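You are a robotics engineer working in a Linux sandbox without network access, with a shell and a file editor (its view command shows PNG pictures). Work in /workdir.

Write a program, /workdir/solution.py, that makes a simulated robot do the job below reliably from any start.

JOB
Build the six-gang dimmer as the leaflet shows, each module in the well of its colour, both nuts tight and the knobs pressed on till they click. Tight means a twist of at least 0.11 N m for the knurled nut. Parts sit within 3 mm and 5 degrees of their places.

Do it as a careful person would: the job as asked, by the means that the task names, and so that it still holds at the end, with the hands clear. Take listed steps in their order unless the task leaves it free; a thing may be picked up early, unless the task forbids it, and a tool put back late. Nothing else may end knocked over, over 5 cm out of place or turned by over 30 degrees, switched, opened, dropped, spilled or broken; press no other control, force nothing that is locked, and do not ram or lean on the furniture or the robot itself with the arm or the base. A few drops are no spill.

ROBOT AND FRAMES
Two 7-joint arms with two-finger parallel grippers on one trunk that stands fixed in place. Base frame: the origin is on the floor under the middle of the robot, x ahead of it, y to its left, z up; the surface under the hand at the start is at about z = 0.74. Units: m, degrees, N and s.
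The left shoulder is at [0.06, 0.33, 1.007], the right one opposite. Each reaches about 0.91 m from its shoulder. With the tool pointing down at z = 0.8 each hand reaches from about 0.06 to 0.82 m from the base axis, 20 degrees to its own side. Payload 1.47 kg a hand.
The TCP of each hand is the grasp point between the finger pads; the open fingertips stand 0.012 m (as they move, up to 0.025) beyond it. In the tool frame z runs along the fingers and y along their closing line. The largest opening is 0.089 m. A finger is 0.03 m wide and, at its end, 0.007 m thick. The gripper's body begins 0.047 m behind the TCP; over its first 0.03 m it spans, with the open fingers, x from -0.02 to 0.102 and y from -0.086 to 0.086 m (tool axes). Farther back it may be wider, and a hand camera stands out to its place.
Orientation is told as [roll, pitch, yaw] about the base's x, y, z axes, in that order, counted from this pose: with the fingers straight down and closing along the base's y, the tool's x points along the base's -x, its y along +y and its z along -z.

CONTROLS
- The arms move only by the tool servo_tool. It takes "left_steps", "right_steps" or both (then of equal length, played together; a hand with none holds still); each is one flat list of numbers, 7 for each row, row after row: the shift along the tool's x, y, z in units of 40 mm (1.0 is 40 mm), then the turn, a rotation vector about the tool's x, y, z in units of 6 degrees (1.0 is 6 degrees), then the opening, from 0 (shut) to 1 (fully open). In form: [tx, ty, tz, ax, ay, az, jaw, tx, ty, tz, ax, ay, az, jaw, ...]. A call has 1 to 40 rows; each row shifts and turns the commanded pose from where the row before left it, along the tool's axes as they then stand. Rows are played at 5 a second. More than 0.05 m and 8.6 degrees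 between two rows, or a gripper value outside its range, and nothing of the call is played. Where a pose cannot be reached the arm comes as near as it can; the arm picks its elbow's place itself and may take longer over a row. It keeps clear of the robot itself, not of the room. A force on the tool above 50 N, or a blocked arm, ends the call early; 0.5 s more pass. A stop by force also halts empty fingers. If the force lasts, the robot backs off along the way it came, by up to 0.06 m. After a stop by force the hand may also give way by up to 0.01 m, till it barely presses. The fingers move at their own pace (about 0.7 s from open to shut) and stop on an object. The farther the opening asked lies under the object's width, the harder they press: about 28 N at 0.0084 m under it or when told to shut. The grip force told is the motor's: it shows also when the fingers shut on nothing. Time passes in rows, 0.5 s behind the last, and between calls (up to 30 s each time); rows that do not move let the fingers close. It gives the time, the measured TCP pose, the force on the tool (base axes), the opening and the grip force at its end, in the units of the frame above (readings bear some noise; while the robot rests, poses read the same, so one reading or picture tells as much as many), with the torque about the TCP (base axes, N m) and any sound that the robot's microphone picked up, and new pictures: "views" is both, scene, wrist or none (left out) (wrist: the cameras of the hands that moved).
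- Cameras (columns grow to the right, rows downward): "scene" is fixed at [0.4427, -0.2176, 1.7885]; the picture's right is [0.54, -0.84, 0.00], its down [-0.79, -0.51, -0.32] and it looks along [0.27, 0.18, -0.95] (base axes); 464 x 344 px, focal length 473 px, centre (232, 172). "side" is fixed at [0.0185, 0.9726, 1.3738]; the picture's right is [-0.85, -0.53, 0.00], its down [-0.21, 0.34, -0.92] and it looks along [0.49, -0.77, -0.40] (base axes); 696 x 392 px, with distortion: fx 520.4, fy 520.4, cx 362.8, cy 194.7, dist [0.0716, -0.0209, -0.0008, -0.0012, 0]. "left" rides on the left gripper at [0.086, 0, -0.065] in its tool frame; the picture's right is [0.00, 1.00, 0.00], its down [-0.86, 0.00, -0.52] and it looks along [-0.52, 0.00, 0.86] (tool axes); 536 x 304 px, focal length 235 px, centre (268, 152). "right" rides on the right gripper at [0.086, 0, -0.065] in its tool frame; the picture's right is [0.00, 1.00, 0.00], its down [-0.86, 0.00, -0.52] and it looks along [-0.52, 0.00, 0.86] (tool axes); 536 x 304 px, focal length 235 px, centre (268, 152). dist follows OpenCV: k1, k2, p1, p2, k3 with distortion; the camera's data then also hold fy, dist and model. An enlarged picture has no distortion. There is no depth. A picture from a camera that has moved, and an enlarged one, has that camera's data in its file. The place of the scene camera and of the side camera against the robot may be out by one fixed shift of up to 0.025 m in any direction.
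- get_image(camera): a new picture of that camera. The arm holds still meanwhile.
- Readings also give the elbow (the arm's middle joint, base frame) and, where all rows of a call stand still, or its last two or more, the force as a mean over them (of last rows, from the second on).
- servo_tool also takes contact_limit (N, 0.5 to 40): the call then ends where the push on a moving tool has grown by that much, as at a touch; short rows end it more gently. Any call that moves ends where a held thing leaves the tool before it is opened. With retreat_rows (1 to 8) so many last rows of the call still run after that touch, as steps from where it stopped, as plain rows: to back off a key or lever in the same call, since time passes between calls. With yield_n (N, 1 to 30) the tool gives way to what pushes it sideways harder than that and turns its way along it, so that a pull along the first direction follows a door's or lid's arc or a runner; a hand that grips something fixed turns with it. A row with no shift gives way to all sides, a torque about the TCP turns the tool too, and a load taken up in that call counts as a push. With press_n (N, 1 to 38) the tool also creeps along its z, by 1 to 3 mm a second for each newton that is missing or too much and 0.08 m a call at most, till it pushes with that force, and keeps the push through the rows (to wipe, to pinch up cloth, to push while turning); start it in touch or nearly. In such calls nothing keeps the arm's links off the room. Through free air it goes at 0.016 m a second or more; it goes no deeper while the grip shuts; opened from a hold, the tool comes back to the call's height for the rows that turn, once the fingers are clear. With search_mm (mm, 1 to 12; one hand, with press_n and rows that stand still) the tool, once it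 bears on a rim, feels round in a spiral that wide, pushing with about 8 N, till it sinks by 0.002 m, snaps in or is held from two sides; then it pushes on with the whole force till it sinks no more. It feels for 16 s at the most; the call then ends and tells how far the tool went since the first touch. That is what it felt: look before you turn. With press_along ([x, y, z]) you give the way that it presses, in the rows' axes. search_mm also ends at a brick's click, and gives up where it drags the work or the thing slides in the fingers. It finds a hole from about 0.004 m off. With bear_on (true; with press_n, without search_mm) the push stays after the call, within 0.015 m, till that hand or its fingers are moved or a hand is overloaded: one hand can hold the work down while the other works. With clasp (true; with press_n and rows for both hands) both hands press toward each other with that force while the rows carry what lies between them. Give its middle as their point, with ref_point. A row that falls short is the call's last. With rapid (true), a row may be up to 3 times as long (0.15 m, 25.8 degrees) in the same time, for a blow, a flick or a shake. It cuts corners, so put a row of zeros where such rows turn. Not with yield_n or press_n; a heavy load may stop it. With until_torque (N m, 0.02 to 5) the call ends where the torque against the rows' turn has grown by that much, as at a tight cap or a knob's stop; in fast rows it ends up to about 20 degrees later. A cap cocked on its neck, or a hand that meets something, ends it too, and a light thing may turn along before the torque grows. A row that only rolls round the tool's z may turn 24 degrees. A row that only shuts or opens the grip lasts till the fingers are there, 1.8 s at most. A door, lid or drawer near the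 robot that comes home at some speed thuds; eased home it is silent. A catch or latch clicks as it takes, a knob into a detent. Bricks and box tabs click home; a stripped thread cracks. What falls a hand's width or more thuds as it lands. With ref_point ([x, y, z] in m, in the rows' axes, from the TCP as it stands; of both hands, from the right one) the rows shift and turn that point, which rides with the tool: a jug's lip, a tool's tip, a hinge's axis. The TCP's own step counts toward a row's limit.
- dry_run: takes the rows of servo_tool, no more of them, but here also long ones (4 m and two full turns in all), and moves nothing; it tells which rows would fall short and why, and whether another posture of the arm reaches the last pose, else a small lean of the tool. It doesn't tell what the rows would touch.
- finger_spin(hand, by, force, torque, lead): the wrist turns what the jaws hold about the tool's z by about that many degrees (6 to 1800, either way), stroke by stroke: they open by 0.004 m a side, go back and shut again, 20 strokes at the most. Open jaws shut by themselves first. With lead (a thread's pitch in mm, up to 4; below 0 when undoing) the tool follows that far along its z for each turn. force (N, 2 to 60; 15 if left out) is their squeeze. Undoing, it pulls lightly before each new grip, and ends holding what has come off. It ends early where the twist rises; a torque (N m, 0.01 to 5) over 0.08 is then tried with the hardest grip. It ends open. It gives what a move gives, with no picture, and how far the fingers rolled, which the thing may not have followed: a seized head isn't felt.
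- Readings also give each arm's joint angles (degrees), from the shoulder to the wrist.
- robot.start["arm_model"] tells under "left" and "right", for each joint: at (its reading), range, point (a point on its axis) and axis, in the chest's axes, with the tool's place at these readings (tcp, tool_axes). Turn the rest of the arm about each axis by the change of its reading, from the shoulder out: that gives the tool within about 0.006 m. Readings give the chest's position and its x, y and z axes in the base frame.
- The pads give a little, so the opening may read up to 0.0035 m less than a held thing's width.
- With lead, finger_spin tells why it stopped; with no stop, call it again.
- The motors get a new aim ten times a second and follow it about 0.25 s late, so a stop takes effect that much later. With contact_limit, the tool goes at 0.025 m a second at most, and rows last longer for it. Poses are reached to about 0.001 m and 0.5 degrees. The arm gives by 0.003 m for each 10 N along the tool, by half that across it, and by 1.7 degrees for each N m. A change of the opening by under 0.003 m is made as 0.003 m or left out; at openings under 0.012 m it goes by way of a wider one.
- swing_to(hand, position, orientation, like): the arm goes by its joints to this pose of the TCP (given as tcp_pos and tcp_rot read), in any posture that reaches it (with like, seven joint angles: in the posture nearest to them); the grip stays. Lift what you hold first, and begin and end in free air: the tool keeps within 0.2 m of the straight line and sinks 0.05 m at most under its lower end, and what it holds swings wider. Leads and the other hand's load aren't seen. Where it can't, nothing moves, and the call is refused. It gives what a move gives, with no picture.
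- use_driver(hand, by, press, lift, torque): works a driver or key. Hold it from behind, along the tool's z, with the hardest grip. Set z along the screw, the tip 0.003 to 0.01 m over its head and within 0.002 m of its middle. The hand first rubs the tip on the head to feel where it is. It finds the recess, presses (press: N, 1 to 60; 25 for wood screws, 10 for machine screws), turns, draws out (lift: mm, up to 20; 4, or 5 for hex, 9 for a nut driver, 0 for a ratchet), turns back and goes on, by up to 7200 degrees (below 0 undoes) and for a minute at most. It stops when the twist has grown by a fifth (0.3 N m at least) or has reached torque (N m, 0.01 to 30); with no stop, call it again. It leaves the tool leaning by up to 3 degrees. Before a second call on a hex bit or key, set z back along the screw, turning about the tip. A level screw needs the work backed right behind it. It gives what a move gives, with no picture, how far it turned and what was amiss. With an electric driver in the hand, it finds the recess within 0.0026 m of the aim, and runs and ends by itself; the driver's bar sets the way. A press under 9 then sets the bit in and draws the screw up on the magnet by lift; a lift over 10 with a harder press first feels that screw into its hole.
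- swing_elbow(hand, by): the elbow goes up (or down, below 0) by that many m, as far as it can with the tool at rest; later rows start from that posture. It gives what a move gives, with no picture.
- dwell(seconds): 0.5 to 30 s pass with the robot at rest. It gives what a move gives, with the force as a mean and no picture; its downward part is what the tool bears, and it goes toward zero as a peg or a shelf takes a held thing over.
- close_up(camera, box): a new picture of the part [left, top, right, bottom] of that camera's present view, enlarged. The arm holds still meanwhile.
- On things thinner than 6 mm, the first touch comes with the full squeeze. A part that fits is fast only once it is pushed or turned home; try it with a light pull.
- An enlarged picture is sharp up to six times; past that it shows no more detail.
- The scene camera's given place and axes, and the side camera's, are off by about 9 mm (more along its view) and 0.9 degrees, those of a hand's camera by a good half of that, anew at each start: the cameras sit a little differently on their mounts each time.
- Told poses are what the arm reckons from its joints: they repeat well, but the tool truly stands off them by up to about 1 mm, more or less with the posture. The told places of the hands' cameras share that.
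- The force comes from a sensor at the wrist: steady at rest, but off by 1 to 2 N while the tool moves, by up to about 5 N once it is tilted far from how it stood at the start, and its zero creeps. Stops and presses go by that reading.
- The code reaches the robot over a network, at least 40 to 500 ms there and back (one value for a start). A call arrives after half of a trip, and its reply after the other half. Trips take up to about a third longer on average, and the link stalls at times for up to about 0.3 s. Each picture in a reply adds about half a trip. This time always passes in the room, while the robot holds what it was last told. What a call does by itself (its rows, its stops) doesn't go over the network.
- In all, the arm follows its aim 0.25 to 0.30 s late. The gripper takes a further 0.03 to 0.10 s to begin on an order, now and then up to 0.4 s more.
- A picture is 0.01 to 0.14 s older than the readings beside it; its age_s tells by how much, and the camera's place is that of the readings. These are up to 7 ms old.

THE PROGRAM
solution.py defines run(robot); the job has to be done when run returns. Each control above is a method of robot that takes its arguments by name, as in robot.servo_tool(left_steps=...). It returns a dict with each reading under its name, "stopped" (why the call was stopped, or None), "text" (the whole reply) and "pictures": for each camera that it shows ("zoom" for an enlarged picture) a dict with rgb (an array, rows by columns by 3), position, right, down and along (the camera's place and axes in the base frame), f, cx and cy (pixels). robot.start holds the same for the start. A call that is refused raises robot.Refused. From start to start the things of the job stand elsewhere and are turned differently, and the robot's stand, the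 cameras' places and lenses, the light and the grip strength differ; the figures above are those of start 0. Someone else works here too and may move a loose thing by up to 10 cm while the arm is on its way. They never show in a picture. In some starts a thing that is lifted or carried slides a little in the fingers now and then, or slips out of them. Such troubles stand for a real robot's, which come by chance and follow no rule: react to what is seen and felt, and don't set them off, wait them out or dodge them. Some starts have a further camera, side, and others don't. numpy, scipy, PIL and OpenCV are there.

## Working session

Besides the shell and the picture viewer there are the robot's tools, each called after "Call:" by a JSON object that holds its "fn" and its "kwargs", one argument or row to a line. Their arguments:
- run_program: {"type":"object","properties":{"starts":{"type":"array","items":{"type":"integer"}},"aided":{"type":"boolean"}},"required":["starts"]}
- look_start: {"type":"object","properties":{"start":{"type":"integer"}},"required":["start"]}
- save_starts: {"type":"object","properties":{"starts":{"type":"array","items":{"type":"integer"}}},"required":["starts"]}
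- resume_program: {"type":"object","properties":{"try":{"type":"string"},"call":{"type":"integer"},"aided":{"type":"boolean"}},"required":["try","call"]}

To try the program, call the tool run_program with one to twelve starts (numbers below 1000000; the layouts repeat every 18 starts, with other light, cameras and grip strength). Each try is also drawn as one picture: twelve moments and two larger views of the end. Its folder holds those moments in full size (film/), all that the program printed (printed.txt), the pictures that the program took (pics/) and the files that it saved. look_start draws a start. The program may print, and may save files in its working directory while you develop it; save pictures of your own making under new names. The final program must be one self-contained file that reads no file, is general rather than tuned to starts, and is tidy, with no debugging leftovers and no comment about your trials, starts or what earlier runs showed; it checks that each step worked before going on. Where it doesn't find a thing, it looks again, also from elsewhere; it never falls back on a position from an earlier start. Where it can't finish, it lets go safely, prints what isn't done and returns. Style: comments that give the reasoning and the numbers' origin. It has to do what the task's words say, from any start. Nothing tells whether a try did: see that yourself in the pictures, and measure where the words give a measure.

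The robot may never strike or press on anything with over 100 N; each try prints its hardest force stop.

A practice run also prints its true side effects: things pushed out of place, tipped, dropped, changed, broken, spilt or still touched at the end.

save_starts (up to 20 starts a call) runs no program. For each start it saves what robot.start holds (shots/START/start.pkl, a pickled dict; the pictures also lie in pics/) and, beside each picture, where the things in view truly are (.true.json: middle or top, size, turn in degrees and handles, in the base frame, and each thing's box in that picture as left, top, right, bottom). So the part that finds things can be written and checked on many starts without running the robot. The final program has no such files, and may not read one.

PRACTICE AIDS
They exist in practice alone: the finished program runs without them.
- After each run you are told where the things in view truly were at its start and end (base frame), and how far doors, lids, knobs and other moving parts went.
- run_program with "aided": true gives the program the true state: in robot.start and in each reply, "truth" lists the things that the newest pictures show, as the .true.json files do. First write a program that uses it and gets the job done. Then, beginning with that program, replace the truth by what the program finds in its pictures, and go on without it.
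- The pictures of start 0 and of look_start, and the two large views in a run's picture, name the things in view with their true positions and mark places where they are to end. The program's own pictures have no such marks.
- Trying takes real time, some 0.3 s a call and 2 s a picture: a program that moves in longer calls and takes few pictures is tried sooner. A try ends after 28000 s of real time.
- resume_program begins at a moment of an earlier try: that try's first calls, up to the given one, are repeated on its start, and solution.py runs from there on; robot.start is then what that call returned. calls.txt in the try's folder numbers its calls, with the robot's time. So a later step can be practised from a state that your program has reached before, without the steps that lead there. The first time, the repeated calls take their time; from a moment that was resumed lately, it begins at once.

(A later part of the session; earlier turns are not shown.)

```bash
cd /workdir; sed -n 281,560p src/p4_job.py
```

```text
        if quality < 0.4:
            return 0.0
        arm.held = arm.measured.inverse() @ pose
        return expected.place[2] - pose.place[2]

    def insert(self, plan):
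        """Set the held part into its well, or onto its stud or shaft."""
        arm, kind = plan.arm, plan.slot.kind
        seat, lead_in = plan.slot.seat(arm, plan.landing), ENTRY[kind] - SET_ON[kind]
        tool = seat @ arm.held.inverse()
        self.travel(arm, tool.raised(CARRY_HEIGHT - seat.place[2]))
        if kind == "nut":
            # The arm's own reckoning cannot tell 3.7 mm of lead-in for sure: feel the plate beside the stud first.
            beside = Pose(tool.place + 0.016 * heading(bearing(arm.box.place - seat.place)), tool.axes)
            arm.move(beside.raised(lead_in + 0.008), step=0.015)
            tool = tool.raised(arm.land(beside.raised(PLATE_SEAT - SET_ON[kind] - 0.005)) - 0.005)
            arm.move(arm.aim.raised(0.014), step=0.007)
            arm.move(tool.raised(lead_in + 0.004))
        else:
            arm.touch(tool.raised(lead_in + 0.004), step=0.004)
        height = arm.land(tool.raised(-0.004)) - 0.004
        # The hand's height misleads if the part has slid in the fingers, on the way or under the push.
        sliding = (0, 0.0003, 0.005 * (kind != "nut"), 0, 0, 0)
        if height > lead_in / 2:
            height -= self.see_held(arm, sliding, 0.009)
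        if height > lead_in / 2:      # it stands on the rim
            rim = arm.measured.place[2]
            arm.press(8, search_mm=4)
            height -= rim - arm.measured.place[2] + self.see_held(arm, sliding, 0.009)
        if height > lead_in / 2:
            raise Setback(f"the {kind} does not go in")

    def feel_top(self, arm, place, facing, lean):
        """Set the shut fingertips on the top expected at `place`; gives how much higher it is."""
        tool = Grip(0, 0, lean, shift=0.015 * (lean / 45 - 1) * (lean > 0)).at(place, facing)
        self.travel(arm, tool.raised(CARRY_HEIGHT - place[2] + 0.004))
        arm.set_jaws(0)
        if not arm.touch(tool.raised(-0.005), limit=3, step=0.0015):
            raise Setback("nothing is felt where the part was set on")
        return arm.measured.place[2] - tool.place[2]

    def seat_module(self, plan):
        self.release(plan.arm, 0.006)
        if not self.sits(plan.arm, plan.slot):
            raise Setback(f"no {plan.slot.colour} module is seen in its well")

    def tighten_nut(self, plan):
        """Run the nut down its 5.5 mm of thread (some seven turns) and tighten it."""
        arm = plan.arm
        face = plan.slot.seat(arm, plan.landing).raised(PLATE_SEAT - SET_ON["nut"])
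        low = face @ Grip(0.018, 0.0025).tool
        if not arm.held:
            arm.opening = plan.grip.opening
            self.travel(arm, low.raised(CARRY_HEIGHT - face.place[2]))
            arm.touch(low)
        arm.held, total, tight = None, 0, False
        while not tight and total < 3600:
            # The job asks for 0.11 N m; a weak grip that slips under 0.13 may still bring up a little more than that.
            rolled, tight = arm.spin(900 if total else 360, 0.13 if total < 2900 else 0.115)
            total += max(rolled, 90)
            # The hand lags behind the sinking nut, so go on with the fingertips just over the plate.
            arm.touch(low, step=0.001)
        if not tight:
            raise Setback("the nut does not get tight")
        arm.spin(60, 0.17)      # for a margin; the pads slip at about this twist
        if abs(self.feel_top(arm, face((0, 0, 0.0135)), face.yaw, 0)) > 0.0025:
            raise Setback("the nut is not down on the plate")

    def click_knob(self, plan):
        """The click takes about 18 N, at which the knob slides in the grip: so push on its top."""
        arm = plan.arm
        top = plan.slot.seat(arm, plan.landing).raised(0.016)
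        heard = len(self.link.sounds)
        if arm.held:
            self.release(arm)
        self.feel_top(arm, top.place, top.yaw, plan.lean)
        for force in (26, 36):
            arm.press(force, rows=8)
            if any("thud" not in sound for sound in self.link.sounds[heard:]):
                return
        raise Setback("the knob does not click")

    def finish(self, plan):
        """Make fast the part that is set on."""
        self.in_doubt = True
        plan.slot.attempts += 1
        {"module": self.seat_module, "nut": self.tighten_nut, "knob": self.click_knob}[plan.slot.kind](plan)
        plan.slot.filled = plan.slot.done = True
        self.in_doubt = False
        self.rise(plan.arm)

    def fetch(self, parts, slots):
        """Bring the handiest of the standing parts into one of the slots, or else to a better place."""
        plan = self.bench.best(plan for arm in self.arms for part in parts for plan in fetching_plans(arm, part, slots))
        if plan is None:
            self.in_doubt = True
            raise Setback("no part that is needed can be taken")
        arm, part = plan.arm, plan.part
        with self.bench.trying(plan):
            self.inspect(plan)
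        plan = self.bench.best(fetching_plans(arm, part, slots))
        if plan is None:
            raise Setback(f"there is no room to grip the {part.kind}")
        self.take(plan)
        if not plan.slot:
            own = [slot for slot in slots if slot.takes(part)]
            takers = [each for each in self.arms if any(landings(each, grip, own) for grip in GRIPS[part.kind])]
            self.set_down(plan, arm if arm in takers or not takers or plan.lean > 20 else takers[0])
            return
        try:
            self.insert(plan)
        except Setback:
            if arm.holding:
                self.set_down(plan, arm)
                self.bench.parts[-1].sure, self.in_doubt = False, True      # it, or its slot, is not as it was thought
            raise
        plan.slot.attempts = 0
        self.finish(plan)

    def rescue(self, part):
        """Take up a fallen part, and set it down on the open table, as upright as may be."""
        # Its pose is known to some 2 mm and the fingers come down by touch, so even a grip that seems to graze is worth a try.
        plan = self.bench.best((plan for arm in self.arms for plan in righting_plans(arm, part)), margin=-0.002)
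        part.stuck = plan is None
        if plan:
            self.take(plan)
            self.set_down(plan, plan.arm)

    def fit_next(self, kind):
        """One step on with that kind of part."""
        slots = self.open_slots(kind)
        loose = [slot for slot in slots if slot.filled]
        if loose:
            plans = [Plan(effort + grip.cost, arm, None, grip, None, None, grip.lean, slot, landing) for arm in self.arms
                     for grip in GRIPS[kind] for effort, slot, landing in landings(arm, grip, loose)]
            self.finish(min(plans, key=lambda plan: plan.cost))
        else:
            stuck = [(part.kind, part.pose) for part in self.bench.parts if part.stuck]
            slots = [slot for slot in slots if distances(slot.seat(self.arms[0], 0)([UP * 0.01]), stuck) > 0.02]
            self.fetch([part for part in self.bench.standing() if any(slot.takes(part) for slot in slots)], slots)

    # --- the plate

    def see_plate(self, arm, facing):
        """The plate's full pose, from a new look at where it was last."""
        last = self.bench.fixtures["plate"]
        arm.opening = 0.053
        self.look(arm, last.place, facing, 45, (-0.043, 0, 0.15))
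        # With the shafts in them its holes stand out little, so where it was last is tried as well.
        for start in (detect_plate([arm.view()], last.place[2])[1], last):
            view = arm.view(start.place, 0.11)
            start = Pose(start.place, turn(facing + wrap(start.yaw - facing, 180)))
            pose, quality = fit("plate", view, start, (0.005, 0.005, 0.005, 0.01, 0.01, 0.1))
            for _ in range(2):
                if quality < 0.6:     # it may lie aslant
                    start, aslant = fit("plate", view, start, (0.01, 0.01, 0.015, 0.2, 0.2, 0.1), 0.012)
                    pose, quality = (start, aslant) if aslant > quality else (pose, quality)
            if quality > GOOD_FIT["plate"]:
                self.bench.place_plate(pose)
                return pose
        raise Setback("the plate is not where it was")

    def carry_plate(self, arm, plate, seat):
        def tool_over(height):
            return plate @ PLATE_GRIP.at(UP * height, 0)

        self.travel(arm, tool_over(0.008).raised(max(0.027, CARRY_HEIGHT - plate.place[2])))
        if not arm.touch(tool_over(0.008), step=0.004):
            arm.settle(tool_over(0.008))
        # The corners bottom in the holes 6.2 mm deep; they need a little play there to close in.
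        if not arm.touch(tool_over(-0.004), limit=2.5, step=0.001) or arm.measured.place[2] > tool_over(0.002).place[2]:
            raise Setback("the fingers did not find the plate's holes")
        arm.move(arm.aim.raised(0.0012))
        arm.set_jaws(0.04)
        if not 0.044 < arm.width < 0.051:
            raise Setback("the fingers did not grip the plate")
        arm.held, arm.load, self.bench.plate_on_rest = arm.measured.inverse() @ plate, "plate", False
        arm.move(arm.aim.raised(max(0.02, CARRY_HEIGHT + 0.011 - arm.lowest(arm.aim))), step=0.01)
        self.travel(arm, seat.raised(0.045) @ arm.held.inverse())
        self.see_held(arm, (0.002, 0.002, 0.002, 0.03, 0.03, 0.03))
        # The corners meet the middle shafts' tips 17.5 mm over the seat; from there the plate drops onto the studs.
        tool = seat.raised(0.0185) @ arm.held.inverse()
        if not arm.touch(tool, step=0.003):
            arm.settle(tool)
        self.bench.place_plate(seat)
        self.release(arm, 0.005)

    def fit_plate(self):
        """Look where the plate is; then carry it over the shafts, or help it down, or find it seated."""
        bench = self.bench
        # First clear away what it would overhang.
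        near = [part for part in bench.standing() if abs(bench.fixtures["box"].inverse()(part.place)[:2]).max() < PLATE_SIZE / 2 + 0.018]
        if near:
            self.fetch(near, [])
            return
        self.in_doubt = True
        plan = bench.best(plan for arm in self.arms for plan in plate_plans(arm, bench.fixtures["plate"]))
        if plan is None:
            raise Setback("the plate lies where no grip reaches it")
        arm = plan.arm
        with bench.trying(plan):
            plate = self.see_plate(arm, arm.facing(plan.tool))
            seat = arm.box @ Pose(UP * PLATE_SEAT, turn(plan.landing))
            height = plate.place[2] - seat.place[2]
            if apart(plate.place, seat.place) > 0.005 or abs(wrap(plate.yaw - seat.yaw, 180)) > 6 or height > 0.013:
                self.carry_plate(arm, plate, seat)
            elif height > 0.0045 or plate.tilt > 2:      # caught on a stud's tip
                self.feel_top(arm, plate.place, plate.yaw, 0)
                arm.press(8, search_mm=4)
                self.rise(arm)
            else:
                bench.place_plate(seat)
                self.plate_fitted = True
        self.in_doubt = self.plate_fitted and bool(bench.missing())      # it may have hidden a part

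    # --- the whole

    def stage(self):
        """What the leaflet has next, or None when all is fitted."""
        for kind in ("module", "plate", "nut", "knob"):
            if not self.plate_fitted if kind == "plate" else self.open_slots(kind):
                return kind
        return None

    def step(self):
        """Know where everything is, then pick up what has fallen, and only then build on."""
        bench = self.bench
        fallen = [part for part in bench.parts if part.sure and not part.stands and not part.stuck]
        if not bench.slots:
            self.learn_bench()
        elif self.in_doubt:
            self.take_stock()
        elif bench.missing() and (self.leads or not all(part.sure for part in bench.parts)):
            self.search()
        elif fallen:
            self.rescue(max(fallen, key=lambda part: part.middle[2]))
        elif self.stage() == "plate":
            self.fit_plate()
        else:
            self.fit_next(self.stage())

    def let_go(self, arm):
        """Lower what the hand still holds till something bears it, open, and lift the hand clear."""
        if arm.holding:
            with contextlib.suppress(Setback):
                arm.touch(arm.aim.raised(TABLE - 0.002 - arm.lowest(arm.aim)), step=0.004)
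        with contextlib.suppress(Setback):
            self.release(arm)

    def unfitted(self):
        names = [" ".join(filter(None, (slot.colour, slot.kind))) for slot in self.bench.slots if not slot.done]
        return names + ["faceplate"] * (not self.plate_fitted) if self.bench.slots else ["everything"]

    def build(self):
        # A fallen part takes some ten steps to find and to right; after eight times as many there is no hope.
        while self.unfitted() and self.idle_steps < 80:
            before = self.unfitted()
            try:
                self.step()
            except Setback as setback:
                print(f"{self.link.readings['time_s']:.0f} s: {setback}")
                for arm in self.arms:
                    if not arm.parked:
                        self.mishap = arm.measured.place
                        self.let_go(arm)
            self.idle_steps = self.idle_steps + 1 if self.unfitted() == before else 0
        for arm in self.arms:
            with contextlib.suppress(Setback):
                self.park(arm)
        print("Not fitted: " + ", ".join(self.unfitted()) if self.unfitted() else "The dimmer is built.")


def run(robot):
    Job(robot).build()
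```

```bash
cd /workdir; for s in 251 111 112; do echo == $s; grep -E "SETBACK|SABOT|RECOUNT|LOCATE|PLAN" runs/036_start$s/log.txt | cut -c1-200 | awk '{print}' | sed -n '1,400p' > /tmp/l$s.txt; wc -l /tmp/l$s.txt; done; cat dev/sab3.py; cat dev/hooks.py | head -120
```

```text
== 251
234 /tmp/l251.txt
== 111
220 /tmp/l111.txt
== 112
210 /tmp/l112.txt
MAXDROPS,PDROP=10,0.6
def take(self,plan):
    SAB['at']=None; _take(self,plan)
    if plan.part.kind!='module' and self.plate_fitted and plan.slot and DROPS[0]<MAXDROPS and RNG.random()<PDROP:
        DROPS[0]+=1; SAB['at']=near_box(RNG.uniform(0.04,0.13)) if RNG.random()<0.75 else after(RNG.uniform(1,8))
Job.take=take
Job.carry_plate=_cp
def tn(self,plan):
    if SAB['at']: SAB['at']=None; DROPS[0]-=1
    if plan.arm.held: self.release(plan.arm)
Job.tighten_nut=tn
# ---- development hooks
import pickle, traceback, functools, time
LOG, PICS, STACK, STATE = [], [], [], {}
def _r(v, n=1, k=1000): return np.round(np.asarray(v, float) * k, n).tolist()
def log(*a):
    LOG.append('%6.1f %s %s' % (STATE['link'].readings['time_s'] if 'link' in STATE else 0, '/'.join(STACK[-2:]), ' '.join(str(x) for x in a)))
def _trace(cls, name):
    f = getattr(cls, name)
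    @functools.wraps(f)
    def g(*a, **k):
        STACK.append(name)
        try: return f(*a, **k)
        except Setback as e:
            if not getattr(e, 'seen', 0): log('SETBACK', e); e.seen = 1
            raise
        finally: STACK.pop()
    setattr(cls, name, g)
for _n, _f in list(vars(Job).items()):
    if callable(_f) and _n not in ('__init__', 'build', 'step', 'stage', 'unfitted', 'open_slots', 'fit_next', 'finish'): _trace(Job, _n)
_call = Link.call
def call(self, control, **k):
    STATE['link'] = self
    r = _call(self, control, **k)
    if r.get('truth'): STATE['truth'] = r['truth']
    if 'time_s' in r and control != 'get_image':
        h = k.get('hand') or ('left' if 'left_steps' in k else 'right')
        extra = [l[:230] for l in r['text'].split('\n') if not l.startswith(('time_s', 'left_', 'right_', 'chest', 'truth')) and 'joints allow' not in l]
        o = {a: b for a, b in k.items() if not a.endswith('steps') and a not in ('hand', 'like', 'position', 'orientation', 'press_along')}
        log('#%d' % STATE.get('n', 0), h[0], control[:5], len(k.get(h + '_steps', ())) // 7, o or '', _r(r[h + '_tcp_pos']), r[h + '_tcp_rot'], 'F', r[h + '_force'], 'w', _r(r[h + '_grip_width']), [round(q) for q in r[h + '_joint angles']], extra or '')
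    STATE['n'] = STATE.get('n', 0) + 1
    return r
Link.call = call
_vinit = View.__init__
def vinit(self, arm, picture):
    _vinit(self, arm, picture); self.index = len(PICS)
    d = {k: v for k, v in picture.items() if k != 'rgb'}
    d.update(png=cv2.imencode('.png', np.asarray(picture['rgb'])[..., ::-1])[1], tag='/'.join(STACK), hand=arm.name, tcp=(arm.measured.place, arm.measured.axes), width=arm.width,
             truth=STATE.get('truth'), held=arm.held and (arm.held.place, arm.held.axes), time=arm.link.readings['time_s'], fits=[])
    PICS.append(d)
    if hasattr(arm, 'camera'): d['slip'] = (arm.measured @ arm.camera).change_to(self.told)
View.__init__ = vinit
_fit = fit
def fit(kind, view, start, spread, reach=0.003):
    p, q = _fit(kind, view, start, spread, reach); d = start.inverse() @ p
    PICS[view.index]['fits'].append(dict(kind=kind, start=(start.place, start.axes), pose=(p.place, p.axes), q=q))
    log('FIT', view.index, kind, 'q %.2f' % q, _r(p.place), 'yaw %.1f' % p.yaw, 'd', _r(d.place), _r(np.degrees(rotation_vector(d.axes)), 1, 1)); return p, q
_solve = solve_mount
def solve_mount(s, box):
    m, b, e = _solve(s, box); log('MOUNT', _r(m[:3]), _r(np.degrees(m[3:]), 2, 1), 'box', _r(b.place), '%.2f' % b.yaw, 'rms', _r(e, 2), len(s)); return m, b, e
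_best = Bench.best
def best(self, plans, margin=0.002):
    t = time.process_time(); p = _best(self, plans, margin)
    if STACK[-1:] != ['inspect']: log('PARTS', [(q.kind[0] + (q.colour or ' ')[0].strip() + '?' * (not q.sure), *_r(q.place[:2], 0)) for q in self.parts])
    if p: log('PLAN', p.arm.name, p.part and (p.part.kind, p.part.colour, _r(p.part.middle), round(p.part.pose.tilt)), 'lean %.0f>%d' % (np.degrees(np.arcsin(p.tool.axes[2, 0])), p.lean), 'w', p.grip.width, round(p.grip.opening, 3), 'facing %.0f cost %.1f' % (p.arm.facing(p.tool), p.cost), 'clear', _r(self.clearance(p.tool(p.grip.points), p.part)), p.slot and _r(p.slot.foot[:2]), p.landing, 'cpu %.1f' % (time.process_time() - t))
    else: log('PLAN none')
    return p
Bench.best = best
_locate = locate
def locate(kind, colour, views, places):
    s, p = _locate(kind, colour, views, places); PICS[views[0].index].setdefault('located', []).append(dict(kind=kind, colour=colour, score=s, pose=(p.place, p.axes), n=len(views)))
    log('LOCATE', views[0].index, kind, colour, '%.2f' % s, _r(p(UP * BODIES[kind][1])), 'tilt %.0f' % p.tilt, 'near', _r(places.mean(0), 0), len(places)); return s, p
_recount = Bench.recount
def recount(self, views):
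    _recount(self, views); log('RECOUNT', views[0].index, self.missing(), [(q.kind[0] + (q.colour or ' ')[0].strip(), *_r(q.place[:2], 0)) for q in self.parts if not q.sure])
Bench.recount = recount
_park = Job.park
def park(self, arm):
    if self.link.readings['time_s'] > STATE.get('limit', 3000) and not STATE.get('over'): STATE['over'] = 1; raise TimeoutError
    return _park(self, arm)
Job.park = park
def main(job): job.build()
def run(robot):
    job = None
    try:
        job = Job(robot); main(job)
    except Exception: print(traceback.format_exc()[-1500:])
    finally:
        open('log.txt', 'w').write('\n'.join(LOG) + '\n')
        arms = {a.name: dict(mount=a.mount, camera=(a.camera.place, a.camera.axes), box=a.box and (a.box.place, a.box.axes)) for a in job.arms} if job else {}
        pickle.dump(dict(pics=PICS, arms=arms, truth=robot.start.get('truth')), open('data.pkl', 'wb'))
        print('t=%.0f cpu=%.0f pics=%d' % (STATE['link'].readings['time_s'], time.process_time(), len(PICS)))
```

```bash
cd /workdir; cut -c1-170 /tmp/l251.txt | sed -n '40,150p'
```

```text
 799.6 fetch PLAN left ('nut', None, [738.0, 129.1, 746.8], 0) lean 0>0 w 0.018 0.03 facing -15 cost 2.0 clear 19.1 [61.0, 0.0] 180 cpu 0.0
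 803.0 fetch PLAN left ('nut', None, [738.5, 129.0, 746.8], 0) lean 0>0 w 0.018 0.03 facing -15 cost 2.1 clear 19.5 [61.0, 0.0] 180 cpu 0.0
 816.0 insert/travel SABOTAGE [687.1, 149.9, 834.1]
 816.0 insert/travel SETBACK the part slipped out of the fingers (sabotage)
 867.7 take_stock RECOUNT 165 [('nut', None)] [('k', 940.0, 450.0), ('k', 966.0, -76.0), ('n', 750.0, 124.0)]
 884.4 search LOCATE 177 nut None 1.00 [749.3, 123.5, 746.7] tilt 180 near [750.0, 124.0, 748.0] 1875
 884.4 rescue PLAN left ('nut', None, [749.3, 123.5, 746.7], 180) lean 30>-30 w 0.018 0.03 facing -20 cost 17.3 clear 14.1 None None cpu 0.4
 935.2 search LOCATE 181 nut None 0.61 [556.3, -46.3, 749.4] tilt 90 near [560.0, -40.0, 748.0] 1875
 935.2 rescue PLAN left ('nut', None, [556.3, -46.3, 749.4], 90) lean 30>-30 w 0.018 0.03 facing -124 cost 4.6 clear 19.5 None None cpu 0.2
 975.6 search LOCATE 185 nut None 0.74 [559.2, -61.2, 746.8] tilt 0 near [560.0, -60.0, 748.0] 1875
 975.6 fetch PLAN left ('nut', None, [559.2, -61.2, 746.8], 0) lean 0>0 w 0.018 0.03 facing -32 cost 0.8 clear 33.4 [61.0, 0.0] 180 cpu 0.0
 982.3 fetch PLAN left ('nut', None, [558.9, -61.0, 746.8], 0) lean 0>0 w 0.018 0.03 facing -45 cost 0.8 clear 33.7 [61.0, 0.0] 180 cpu 0.0
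 997.5 fetch/insert SABOTAGE [610.4, 164.9, 821.7]
 997.5 fetch/insert SETBACK the part slipped out of the fingers (sabotage)
1035.0 take_stock RECOUNT 193 [] [('k', 930.0, -84.0), ('k', 550.0, 24.0), ('k', 982.0, 430.0)]
1035.0 fetch PLAN right ('knob', None, [636.0, -218.0, 748.0], 0) lean 0>0 w 0.024 0.036 facing 15 cost 0.6 clear 75.0 [-35.6, 30.0] 0 cpu 0.1
1042.1 fetch PLAN right ('knob', None, [638.3, -217.2, 748.0], 0) lean 0>0 w 0.024 0.036 facing 15 cost 0.6 clear 76.8 [-35.6, 30.0] 0 cpu 0.0
1056.3 insert/travel SABOTAGE [581.2, 85.5, 833.5]
1056.3 insert/travel SETBACK the part slipped out of the fingers (sabotage)
1113.8 take_stock RECOUNT 226 [('knob', None)] [('k', 920.0, 404.0)]
1132.1 search LOCATE 238 knob None 0.35 [902.5, 380.6, 752.0] tilt 90 near [920.0, 404.0, 750.0] 1600
1145.8 search LOCATE 242 knob None 0.58 [587.0, 47.4, 783.7] tilt 3 near [610.0, 121.0, 771.0] 38610
1162.2 search LOCATE 246 knob None 0.86 [587.0, 47.9, 784.3] tilt 1 near [588.0, 44.0, 776.0] 3184
1162.2 rescue PLAN left ('knob', None, [587.0, 47.9, 784.3], 1) lean 0>0 w 0.024 0.036 facing 5 cost 2.3 clear 5.7 None None cpu 3.4
1200.5 search LOCATE 250 knob None 0.85 [579.8, -40.0, 748.0] tilt 0 near [580.0, -40.0, 750.0] 1600
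1200.5 fetch PLAN left ('knob', None, [530.0, -142.0, 748.0], 0) lean 0>0 w 0.024 0.036 facing -45 cost 0.7 clear 52.6 [-35.6, 30.0] 180 cpu 0.1
1205.6 fetch PLAN left ('knob', None, [530.3, -143.8, 748.0], 0) lean 0>0 w 0.024 0.036 facing -45 cost 0.7 clear 53.9 [-35.6, 30.0] 180 cpu 0.0
1218.8 insert/travel SABOTAGE [579.2, 84.8, 834.5]
1218.8 insert/travel SETBACK the part slipped out of the fingers (sabotage)
1276.1 take_stock RECOUNT 275 [('knob', None)] [('k', 972.0, 478.0), ('k', 938.0, 450.0), ('k', 570.0, 26.0), ('k', 972.0, -78.0)]
1299.3 search LOCATE 287 knob None 0.07 [977.6, -49.1, 745.6] tilt 59 near [972.0, -78.0, 750.0] 1600
1313.0 search LOCATE 291 knob None 0.53 [573.5, 50.8, 782.8] tilt 4 near [571.0, 30.0, 765.0] 2896
1330.6 search LOCATE 295 knob None 0.11 [910.0, 418.2, 758.0] tilt 80 near [938.0, 450.0, 750.0] 1600
1343.4 search LOCATE 299 knob None -0.00 [953.1, 464.7, 759.8] tilt 59 near [972.0, 478.0, 750.0] 1600
1356.7 search LOCATE 303 knob None 0.61 [571.9, 49.4, 783.6] tilt 1 near [610.0, 121.0, 771.0] 38610
1380.1 search LOCATE 307 knob None 0.91 [572.3, 49.7, 784.3] tilt 2 near [574.0, 44.0, 774.0] 3102
1380.1 rescue PLAN left ('knob', None, [572.3, 49.7, 784.3], 2) lean 0>0 w 0.024 0.036 facing -16 cost 2.1 clear 4.8 None None cpu 2.9
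1417.4 search LOCATE 311 knob None 0.88 [500.8, -19.4, 748.0] tilt 0 near [500.0, -20.0, 750.0] 1600
1417.4 fetch PLAN left ('knob', None, [579.8, -40.0, 748.0], 0) lean 0>0 w 0.024 0.036 facing -36 cost 0.7 clear 22.5 [-35.6, 30.0] 180 cpu 0.1
1423.0 fetch PLAN left ('knob', None, [579.8, -40.3, 748.0], 0) lean 0>0 w 0.024 0.036 facing -30 cost 0.7 clear 21.5 [-35.6, 30.0] 180 cpu 0.0
1436.3 insert/travel SABOTAGE [579.6, 69.0, 833.6]
1436.3 insert/travel SETBACK the part slipped out of the fingers (sabotage)
1487.6 take_stock RECOUNT 336 [('knob', None)] [('k', 966.0, -116.0), ('k', 934.0, -88.0), ('k', 980.0, 432.0)]
1503.5 search LOCATE 348 knob None 0.16 [1008.8, 400.0, 757.3] tilt 105 near [980.0, 432.0, 750.0] 1600
1516.7 search LOCATE 352 knob None 0.03 [954.0, -59.9, 751.8] tilt 57 near [934.0, -88.0, 750.0] 1600
1528.2 search LOCATE 356 knob None 0.03 [941.5, -101.7, 740.7] tilt 56 near [966.0, -116.0, 750.0] 1600
1541.9 search LOCATE 360 knob None 0.31 [588.4, 27.6, 750.7] tilt 38 near [610.0, 121.0, 771.0] 38610
1563.4 search LOCATE 364 knob None 0.36 [600.9, 317.4, 755.9] tilt 109 near [597.0, 354.0, 759.0] 30411
1584.7 search LOCATE 368 knob None 0.39 [614.6, 308.2, 768.5] tilt 94 near [601.0, 314.0, 768.0] 2440
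1584.7 fetch PLAN left ('knob', None, [500.8, -19.4, 748.0], 0) lean 0>0 w 0.024 0.036 facing -35 cost 0.7 clear 11.0 [-35.6, 30.0] 180 cpu 0.1
1590.7 fetch PLAN left ('knob', None, [500.7, -19.4, 748.0], 0) lean 0>0 w 0.024 0.036 facing -45 cost 0.7 clear 10.8 [-35.6, 30.0] 180 cpu 0.0
1604.0 insert/travel SABOTAGE [579.7, 83.9, 833.8]
1604.0 insert/travel SETBACK the part slipped out of the fingers (sabotage)
1661.9 take_stock RECOUNT 393 [('knob', None)] [('k', 686.0, 216.0), ('k', 636.0, 216.0)]
1681.8 search LOCATE 405 knob None 0.34 [612.7, 204.1, 752.0] tilt 90 near [635.0, 212.0, 766.0] 2874
1703.6 search LOCATE 409 knob None 0.25 [703.2, 185.7, 782.1] tilt 60 near [685.0, 211.0, 761.0] 2775
1725.2 search LOCATE 413 knob None 0.60 [556.3, 53.7, 783.7] tilt 1 near [610.0, 121.0, 771.0] 38610
1747.9 search LOCATE 417 knob None 0.87 [556.9, 53.8, 784.1] tilt 2 near [555.0, 47.0, 771.0] 3023
1769.6 search LOCATE 421 knob None 0.41 [602.9, 317.6, 752.0] tilt 90 near [597.0, 354.0, 759.0] 30411
1786.2 search LOCATE 425 knob None 0.41 [601.8, 317.4, 752.0] tilt 90 near [604.0, 315.0, 768.0] 2434
1786.2 rescue PLAN left ('knob', None, [556.9, 53.8, 784.1], 2) lean -0>0 w 0.024 0.036 facing -26 cost 2.3 clear 4.4 None None cpu 3.8
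1824.5 search LOCATE 429 knob None 0.90 [500.2, -19.8, 748.0] tilt 0 near [500.0, -20.0, 750.0] 1600
1824.5 fetch PLAN left ('knob', None, [500.2, -19.8, 748.0], 0) lean 0>0 w 0.024 0.036 facing -38 cost 0.7 clear 10.5 [-35.6, 30.0] 180 cpu 0.1
1831.0 fetch PLAN left ('knob', None, [500.1, -19.6, 748.0], 0) lean 0>0 w 0.024 0.036 facing -45 cost 0.7 clear 11.0 [-35.6, 30.0] 180 cpu 0.0
1863.0 fetch PLAN left ('knob', None, [712.0, 414.0, 748.0], 0) lean 0>0 w 0.024 0.036 facing -0 cost 0.7 clear 29.5 [-35.6, -30.0] 180 cpu 0.1
1866.7 fetch PLAN left ('knob', None, [712.5, 415.0, 748.0], 0) lean 0>0 w 0.024 0.036 facing -0 cost 0.7 clear 30.2 [-35.6, -30.0] 180 cpu 0.0
1900.3 fetch PLAN left ('knob', None, [692.0, -30.0, 748.0], 0) lean 10>10 w 0.024 0.036 facing -30 cost 1.2 clear 17.8 [0.0, 30.0] 180 cpu 0.1
1903.2 fetch PLAN left ('knob', None, [693.3, -30.0, 748.0], 0) lean 10>10 w 0.024 0.036 facing -30 cost 1.2 clear 18.7 [0.0, 30.0] 180 cpu 0.0
1935.4 fetch PLAN left ('knob', None, [756.0, 228.0, 748.0], 0) lean 10>10 w 0.024 0.036 facing -15 cost 1.3 clear 32.9 [0.0, -30.0] 180 cpu 0.0
1938.7 fetch PLAN left ('knob', None, [755.5, 226.2, 748.0], 0) lean 10>10 w 0.024 0.036 facing -15 cost 1.3 clear 32.4 [0.0, -30.0] 180 cpu 0.0
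1946.3 fetch/take SETBACK the fingers did not find the knob
1959.2 search LOCATE 444 knob None -0.00 [721.8, 191.9, 759.2] tilt 68 near [755.0, 226.0, 750.0] 1600
1959.2 fetch PLAN left ('knob', None, [818.0, 40.0, 748.0], 0) lean 35>35 w 0.024 0.036 facing -15 cost 5.8 clear 22.5 None None cpu 0.0
1964.7 fetch PLAN left ('knob', None, [817.7, 39.5, 748.0], 0) lean 35>35 w 0.024 0.036 facing -15 cost 5.8 clear 22.8 None None cpu 0.0
1988.2 fetch PLAN left ('knob', None, [580.0, -40.0, 748.0], 0) lean 0>0 w 0.024 0.036 facing -29 cost 0.8 clear 21.4 [0.0, -30.0] 180 cpu 0.0
1990.5 fetch PLAN left ('knob', None, [581.0, -40.8, 748.0], 0) lean 0>0 w 0.024 0.036 facing -30 cost 0.8 clear 21.5 [0.0, -30.0] 180 cpu 0.0
2003.7 insert/travel SABOTAGE [610.7, 39.6, 834.4]
2003.7 insert/travel SETBACK the part slipped out of the fingers (sabotage)
2056.4 take_stock RECOUNT 463 [('knob', None)] [('k', 942.0, 452.0), ('k', 974.0, 478.0), ('k', 968.0, -78.0), ('k', 598.0, -20.0), ('k', 786.0, 298.0)]
2072.9 search LOCATE 475 knob None 0.85 [787.0, 298.2, 748.0] tilt 0 near [786.0, 298.0, 750.0] 1600
2086.1 search LOCATE 479 knob None 0.89 [597.1, -17.5, 748.0] tilt 0 near [598.0, -20.0, 750.0] 1600
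2099.1 search LOCATE 483 knob None 0.12 [951.8, -43.7, 741.5] tilt 95 near [968.0, -78.0, 750.0] 1600
2113.2 search LOCATE 487 knob None -0.00 [953.0, 462.4, 755.8] tilt 63 near [974.0, 478.0, 750.0] 1600
2125.4 search LOCATE 491 knob None 0.09 [912.8, 419.2, 758.6] tilt 79 near [942.0, 452.0, 750.0] 1600
2138.8 search LOCATE 495 knob None 0.45 [597.7, -17.8, 758.2] tilt 61 near [610.0, 49.0, 768.0] 33974
2151.5 search LOCATE 499 knob None 0.47 [598.4, -18.4, 757.7] tilt 59 near [598.0, -18.0, 756.0] 2124
2165.4 search LOCATE 503 knob None 0.35 [590.7, 32.6, 755.1] tilt 43 near [610.0, 120.0, 772.0] 39929
2187.4 search LOCATE 507 knob None 0.39 [600.8, 317.6, 755.8] tilt 111 near [596.0, 353.0, 759.0] 30167
2208.2 search LOCATE 511 knob None 0.38 [613.8, 307.2, 771.7] tilt 95 near [601.0, 315.0, 768.0] 2434
2208.2 fetch PLAN left ('knob', None, [597.1, -17.5, 748.0], 0) lean 0>0 w 0.024 0.036 facing -40 cost 0.8 clear 7.3 [0.0, -30.0] 180 cpu 0.1
2213.3 fetch PLAN left ('knob', None, [597.2, -17.5, 748.0], 0) lean 0>0 w 0.024 0.036 facing -45 cost 0.8 clear 8.9 [0.0, -30.0] 180 cpu 0.0
2229.3 fetch/insert SABOTAGE [639.8, 120.0, 817.9]
2229.3 fetch/insert SETBACK the part slipped out of the fingers (sabotage)
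2289.8 take_stock RECOUNT 527 [('knob', None)] [('k', 966.0, -116.0), ('k', 934.0, -88.0), ('k', 980.0, 430.0), ('k', 578.0, -44.0)]
2309.1 search LOCATE 539 knob None 0.52 [579.7, -39.3, 748.0] tilt 0 near [578.0, -44.0, 750.0] 1600
2325.4 search LOCATE 543 knob None 0.17 [1001.3, 398.8, 748.8] tilt 105 near [980.0, 430.0, 750.0] 1600
2338.1 search LOCATE 547 knob None 0.03 [954.8, -71.9, 741.9] tilt 123 near [934.0, -88.0, 750.0] 1600
2348.9 search LOCATE 551 knob None 0.03 [935.3, -94.9, 744.3] tilt 120 near [966.0, -116.0, 750.0] 1600
2362.1 search LOCATE 555 knob None 0.63 [590.3, 31.7, 752.0] tilt 90 near [583.0, -25.0, 758.0] 28680
2386.6 search LOCATE 559 knob None 0.53 [590.0, 32.0, 752.0] tilt 90 near [591.0, 34.0, 770.0] 3047
2386.6 rescue PLAN none
2386.6 fetch PLAN left ('knob', None, [579.7, -39.3, 748.0], 0) lean 0>0 w 0.024 0.036 facing -31 cost 0.7 clear 20.5 [0.0, -30.0] 180 cpu 0.1
2392.4 fetch PLAN left ('knob', None, [579.8, -39.7, 748.0], 0) lean 0>0 w 0.024 0.036 facing -30 cost 0.8 clear 20.5 [0.0, -30.0] 180 cpu 0.0
2424.5 fetch PLAN left ('knob', None, [787.0, 298.2, 748.0], 0) lean 10>10 w 0.024 0.036 facing -1 cost 1.2 clear 27.8 [35.6, 30.0] 180 cpu 0.0
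2428.2 fetch PLAN left ('knob', None, [786.8, 297.8, 748.0], 0) lean 10>10 w 0.024 0.036 facing -0 cost 1.2 clear 28.9 [35.6, 30.0] 180 cpu 0.0
2441.8 insert/travel SABOTAGE [614.4, 180.7, 836.8]
2441.8 insert/travel SETBACK the part slipped out of the fingers (sabotage)
2496.0 take_stock RECOUNT 575 [('knob', None)] [('k', 918.0, 404.0), ('k', 591.0, 24.0), ('k', 662.0, 214.0)]
2514.4 search LOCATE 587 knob None 0.85 [663.9, 213.9, 748.0] tilt 0 near [663.0, 211.0, 763.0] 2843
2527.4 search LOCATE 591 knob None 0.54 [590.2, 32.1, 752.0] tilt 90 near [591.0, 34.0, 770.0] 3060
2541.1 search LOCATE 595 knob None 0.38 [903.7, 380.6, 752.0] tilt 90 near [918.0, 404.0, 750.0] 1600
```

```bash
cd /workdir; cut -c1-170 /tmp/l251.txt | sed -n '151,175p'; echo ==111; grep -n "PLAN none" /tmp/l111.txt | head -2; n=$(grep -n "PLAN none" /tmp/l111.txt | head -1 | cut -d: -f1); cut -c1-170 /tmp/l111.txt | sed -n "$((n-8)),$((n+6))p"; echo == 112;  n=$(grep -n "PLAN none" /tmp/l112.txt | head -1 | cut -d: -f1); cut -c1-170 /tmp/l112.txt | sed -n "$((n-12)),$((n+10))p"
```

```text
2561.9 search LOCATE 599 knob None 0.41 [661.8, 212.0, 758.4] tilt 46 near [612.0, 176.0, 771.0] 35495
2584.2 search LOCATE 603 knob None 0.46 [663.1, 213.4, 759.7] tilt 66 near [663.0, 212.0, 766.0] 2843
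2597.4 search LOCATE 607 knob None 0.32 [590.8, 33.4, 755.5] tilt 48 near [610.0, 120.0, 773.0] 40159
2618.8 search LOCATE 611 knob None 0.37 [601.4, 317.2, 755.8] tilt 106 near [596.0, 353.0, 759.0] 30167
2639.2 search LOCATE 615 knob None 0.40 [614.0, 307.2, 771.2] tilt 94 near [602.0, 314.0, 768.0] 2463
2639.2 fetch PLAN none
2639.2 fetch SETBACK no part that is needed can be taken
2700.4 take_stock RECOUNT 625 [('knob', None)] [('k', 972.0, 478.0), ('k', 938.0, 450.0), ('k', 972.0, -80.0), ('k', 586.0, 30.0)]
2713.6 search LOCATE 637 knob None 0.52 [590.2, 33.7, 752.0] tilt 90 near [587.0, 32.0, 768.0] 2940
2725.5 search LOCATE 641 knob None 0.16 [969.9, -46.7, 759.4] tilt 123 near [972.0, -80.0, 750.0] 1600
2742.2 search LOCATE 645 knob None 0.09 [908.3, 417.9, 756.4] tilt 80 near [938.0, 450.0, 750.0] 1600
2753.7 search LOCATE 649 knob None 0.00 [954.0, 462.5, 758.1] tilt 60 near [972.0, 478.0, 750.0] 1600
2766.2 search LOCATE 653 knob None 0.36 [661.1, 213.0, 761.0] tilt 53 near [595.0, 184.0, 770.0] 34587
2781.1 search LOCATE 657 knob None 0.47 [664.5, 213.1, 759.1] tilt 63 near [662.0, 213.0, 766.0] 2748
2794.7 search LOCATE 661 knob None 0.33 [591.0, 31.7, 754.8] tilt 11 near [610.0, 120.0, 773.0] 40159
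2816.5 search LOCATE 665 knob None 0.39 [601.2, 318.2, 756.3] tilt 109 near [596.0, 353.0, 759.0] 30167
2837.9 search LOCATE 669 knob None 0.39 [613.8, 307.3, 771.1] tilt 94 near [602.0, 315.0, 768.0] 2429
2837.9 fetch PLAN none
2837.9 fetch SETBACK no part that is needed can be taken
2888.3 take_stock RECOUNT 679 [('knob', None)] [('k', 966.0, -116.0), ('k', 936.0, -90.0), ('k', 980.0, 430.0), ('k', 592.0, 280.0)]
2904.1 search LOCATE 691 knob None 0.41 [618.1, 313.4, 752.0] tilt 90 near [594.0, 282.0, 766.0] 2641
2916.6 search LOCATE 695 knob None 0.18 [972.7, 398.8, 752.0] tilt 90 near [980.0, 430.0, 750.0] 1600
2928.9 search LOCATE 699 knob None 0.04 [954.3, -61.6, 750.3] tilt 125 near [936.0, -90.0, 750.0] 1600
2939.7 search LOCATE 703 knob None 0.02 [932.3, -92.5, 751.5] tilt 121 near [966.0, -116.0, 750.0] 1600
2960.2 search LOCATE 707 knob None 0.38 [661.4, 212.3, 759.7] tilt 50 near [595.0, 184.0, 770.0] 34578
==111
77:1312.7 rescue PLAN none
87:1452.2 rescue PLAN none
1207.8 take_stock RECOUNT 263 [('knob', None)] [('k', 932.0, 396.0), ('k', 968.0, 420.0), ('k', 970.0, -80.0), ('k', 540.0, -200.0)]
1226.5 search LOCATE 275 knob None 0.83 [540.2, -199.8, 748.0] tilt 0 near [540.0, -200.0, 750.0] 1600
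1226.5 fetch PLAN right ('knob', None, [540.2, -199.8, 748.0], 0) lean 0>0 w 0.024 0.036 facing 10 cost 0.6 clear 80.2 [35.6, 30.0] 0 cpu 0.1
1231.7 fetch PLAN right ('knob', None, [539.9, -199.8, 748.0], 0) lean 0>0 w 0.024 0.036 facing 15 cost 0.5 clear 76.2 [35.6, 30.0] 0 cpu 0.0
1244.6 insert/travel SABOTAGE [575.4, 74.9, 834.0]
1244.6 insert/travel SETBACK the part slipped out of the fingers (sabotage)
1292.5 take_stock RECOUNT 297 [('knob', None)] [('k', 974.0, 370.0), ('k', 556.0, -22.0)]
1312.7 search LOCATE 309 knob None 0.59 [555.8, -22.4, 752.0] tilt 90 near [555.0, -20.0, 765.0] 3058
1312.7 rescue PLAN none
1312.7 fetch PLAN right ('knob', None, [740.0, -70.0, 748.0], 0) lean 10>10 w 0.024 0.036 facing 15 cost 1.1 clear 19.5 [35.6, 30.0] 0 cpu 0.1
1319.1 fetch PLAN right ('knob', None, [742.3, -70.1, 748.0], 0) lean 10>10 w 0.024 0.036 facing 15 cost 1.1 clear 21.3 [35.6, 30.0] 0 cpu 0.0
1352.3 fetch PLAN right ('knob', None, [568.0, 188.0, 748.0], 0) lean 10>10 w 0.024 0.036 facing 90 cost 1.6 clear 15.0 [0.0, 30.0] 0 cpu 0.2
1353.9 fetch PLAN right ('knob', None, [567.6, 187.3, 748.0], 0) lean 10>10 w 0.024 0.036 facing 90 cost 1.6 clear 14.3 [0.0, 30.0] 0 cpu 0.0
1363.5 travel/rise SABOTAGE [567.7, 185.4, 811.6]
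1363.5 travel/rise SETBACK the part slipped out of the fingers (sabotage)
== 112
1251.3 fetch PLAN left ('knob', None, [795.9, 115.7, 748.0], 0) lean 20>20 w 0.024 0.036 facing -15 cost 1.6 clear 25.1 [0.0, -30.0] 180 cpu 0.0
1266.4 insert/travel SABOTAGE [655.9, 31.9, 839.6]
1266.4 insert/travel SETBACK the part slipped out of the fingers (sabotage)
1321.0 take_stock RECOUNT 230 [('knob', None)] [('k', 626.0, -84.0), ('k', 562.0, 130.0), ('k', 528.0, 126.0), ('k', 534.0, -84.0), ('k', 704.0, 58.0)]
1345.0 search LOCATE 242 knob None 0.79 [702.3, 58.2, 748.0] tilt 0 near [700.0, 58.0, 765.0] 2980
1361.1 search LOCATE 246 knob None 0.27 [545.0, -73.2, 779.5] tilt 51 near [536.0, -76.0, 760.0] 2711
1379.7 search LOCATE 250 knob None 0.24 [545.8, 114.0, 780.8] tilt 56 near [531.0, 119.0, 759.0] 2476
1402.2 search LOCATE 254 knob None 0.28 [577.7, 109.5, 769.4] tilt 110 near [562.0, 122.0, 760.0] 2662
1416.5 search LOCATE 258 knob None 0.37 [610.4, -61.1, 751.5] tilt 116 near [626.0, -76.0, 764.0] 3020
1440.8 search LOCATE 262 knob None 0.24 [638.7, -15.2, 798.6] tilt 54 near [610.0, 20.0, 774.0] 43359
1464.6 search LOCATE 266 knob None 0.43 [598.4, 326.4, 752.0] tilt 90 near [582.0, 279.0, 759.0] 29301
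1487.5 search LOCATE 270 knob None 0.41 [597.4, 325.2, 767.5] tilt 100 near [598.0, 329.0, 765.0] 2370
1487.5 fetch PLAN none
1487.5 fetch SETBACK no part that is needed can be taken
1552.9 take_stock RECOUNT 280 [('knob', None)] [('k', 980.0, 350.0)]
1574.0 search LOCATE 292 knob None 0.03 [955.8, 360.7, 748.5] tilt 65 near [980.0, 350.0, 750.0] 1600
1588.1 search LOCATE 296 knob None 0.37 [610.7, 100.3, 743.0] tilt 86 near [592.0, 189.0, 761.0] 32187
1604.1 search LOCATE 300 knob None 0.43 [610.0, 107.2, 758.8] tilt 132 near [610.0, 100.0, 776.0] 3535
1626.1 search LOCATE 304 knob None 0.44 [598.4, 327.0, 752.0] tilt 90 near [582.0, 279.0, 759.0] 29301
1651.2 search LOCATE 308 knob None 0.39 [599.0, 329.0, 755.8] tilt 86 near [598.0, 330.0, 765.0] 2381
1674.3 search LOCATE 312 knob None 0.26 [609.1, -49.5, 773.1] tilt 43 near [610.0, 20.0, 774.0] 43359
1674.3 fetch PLAN none
1674.3 fetch SETBACK no part that is needed can be taken
```

```bash
cd /workdir/dev; cat show.py; python show.py 036_start251 2 1.0 559 560 561 562
```

```text
"""show.py run cols scale idx... : pictures with their fits (start red, result cyan)"""
from off import *
D,arms=loadrun(sys.argv[1]); ims=[]
for i in map(int,sys.argv[4:]):
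    p=D['pics'][i]; m=arms[p['hand']].mount
    if 'calibrate' in p['tag']: arms[p['hand']].mount=np.zeros(6)
    v=mk(p,arms); im=p['rgb'].astype(np.float32)
    for f in p['fits']: im=draw(v,f['kind'],Pose(*f['pose']),draw(v,f['kind'],Pose(*f['start']),im,(255,0,255)))
    im=np.uint8(im); cv2.putText(im,'%d %s %s'%(i,p['tag'][-22:],[round(float(f['q']),2) for f in p['fits']]),(3,14),0,0.5,(255,255,0),1,cv2.LINE_AA); ims.append(im); arms[p['hand']].mount=m
sheet(ims,int(sys.argv[2]),sc=float(sys.argv[3]))
```

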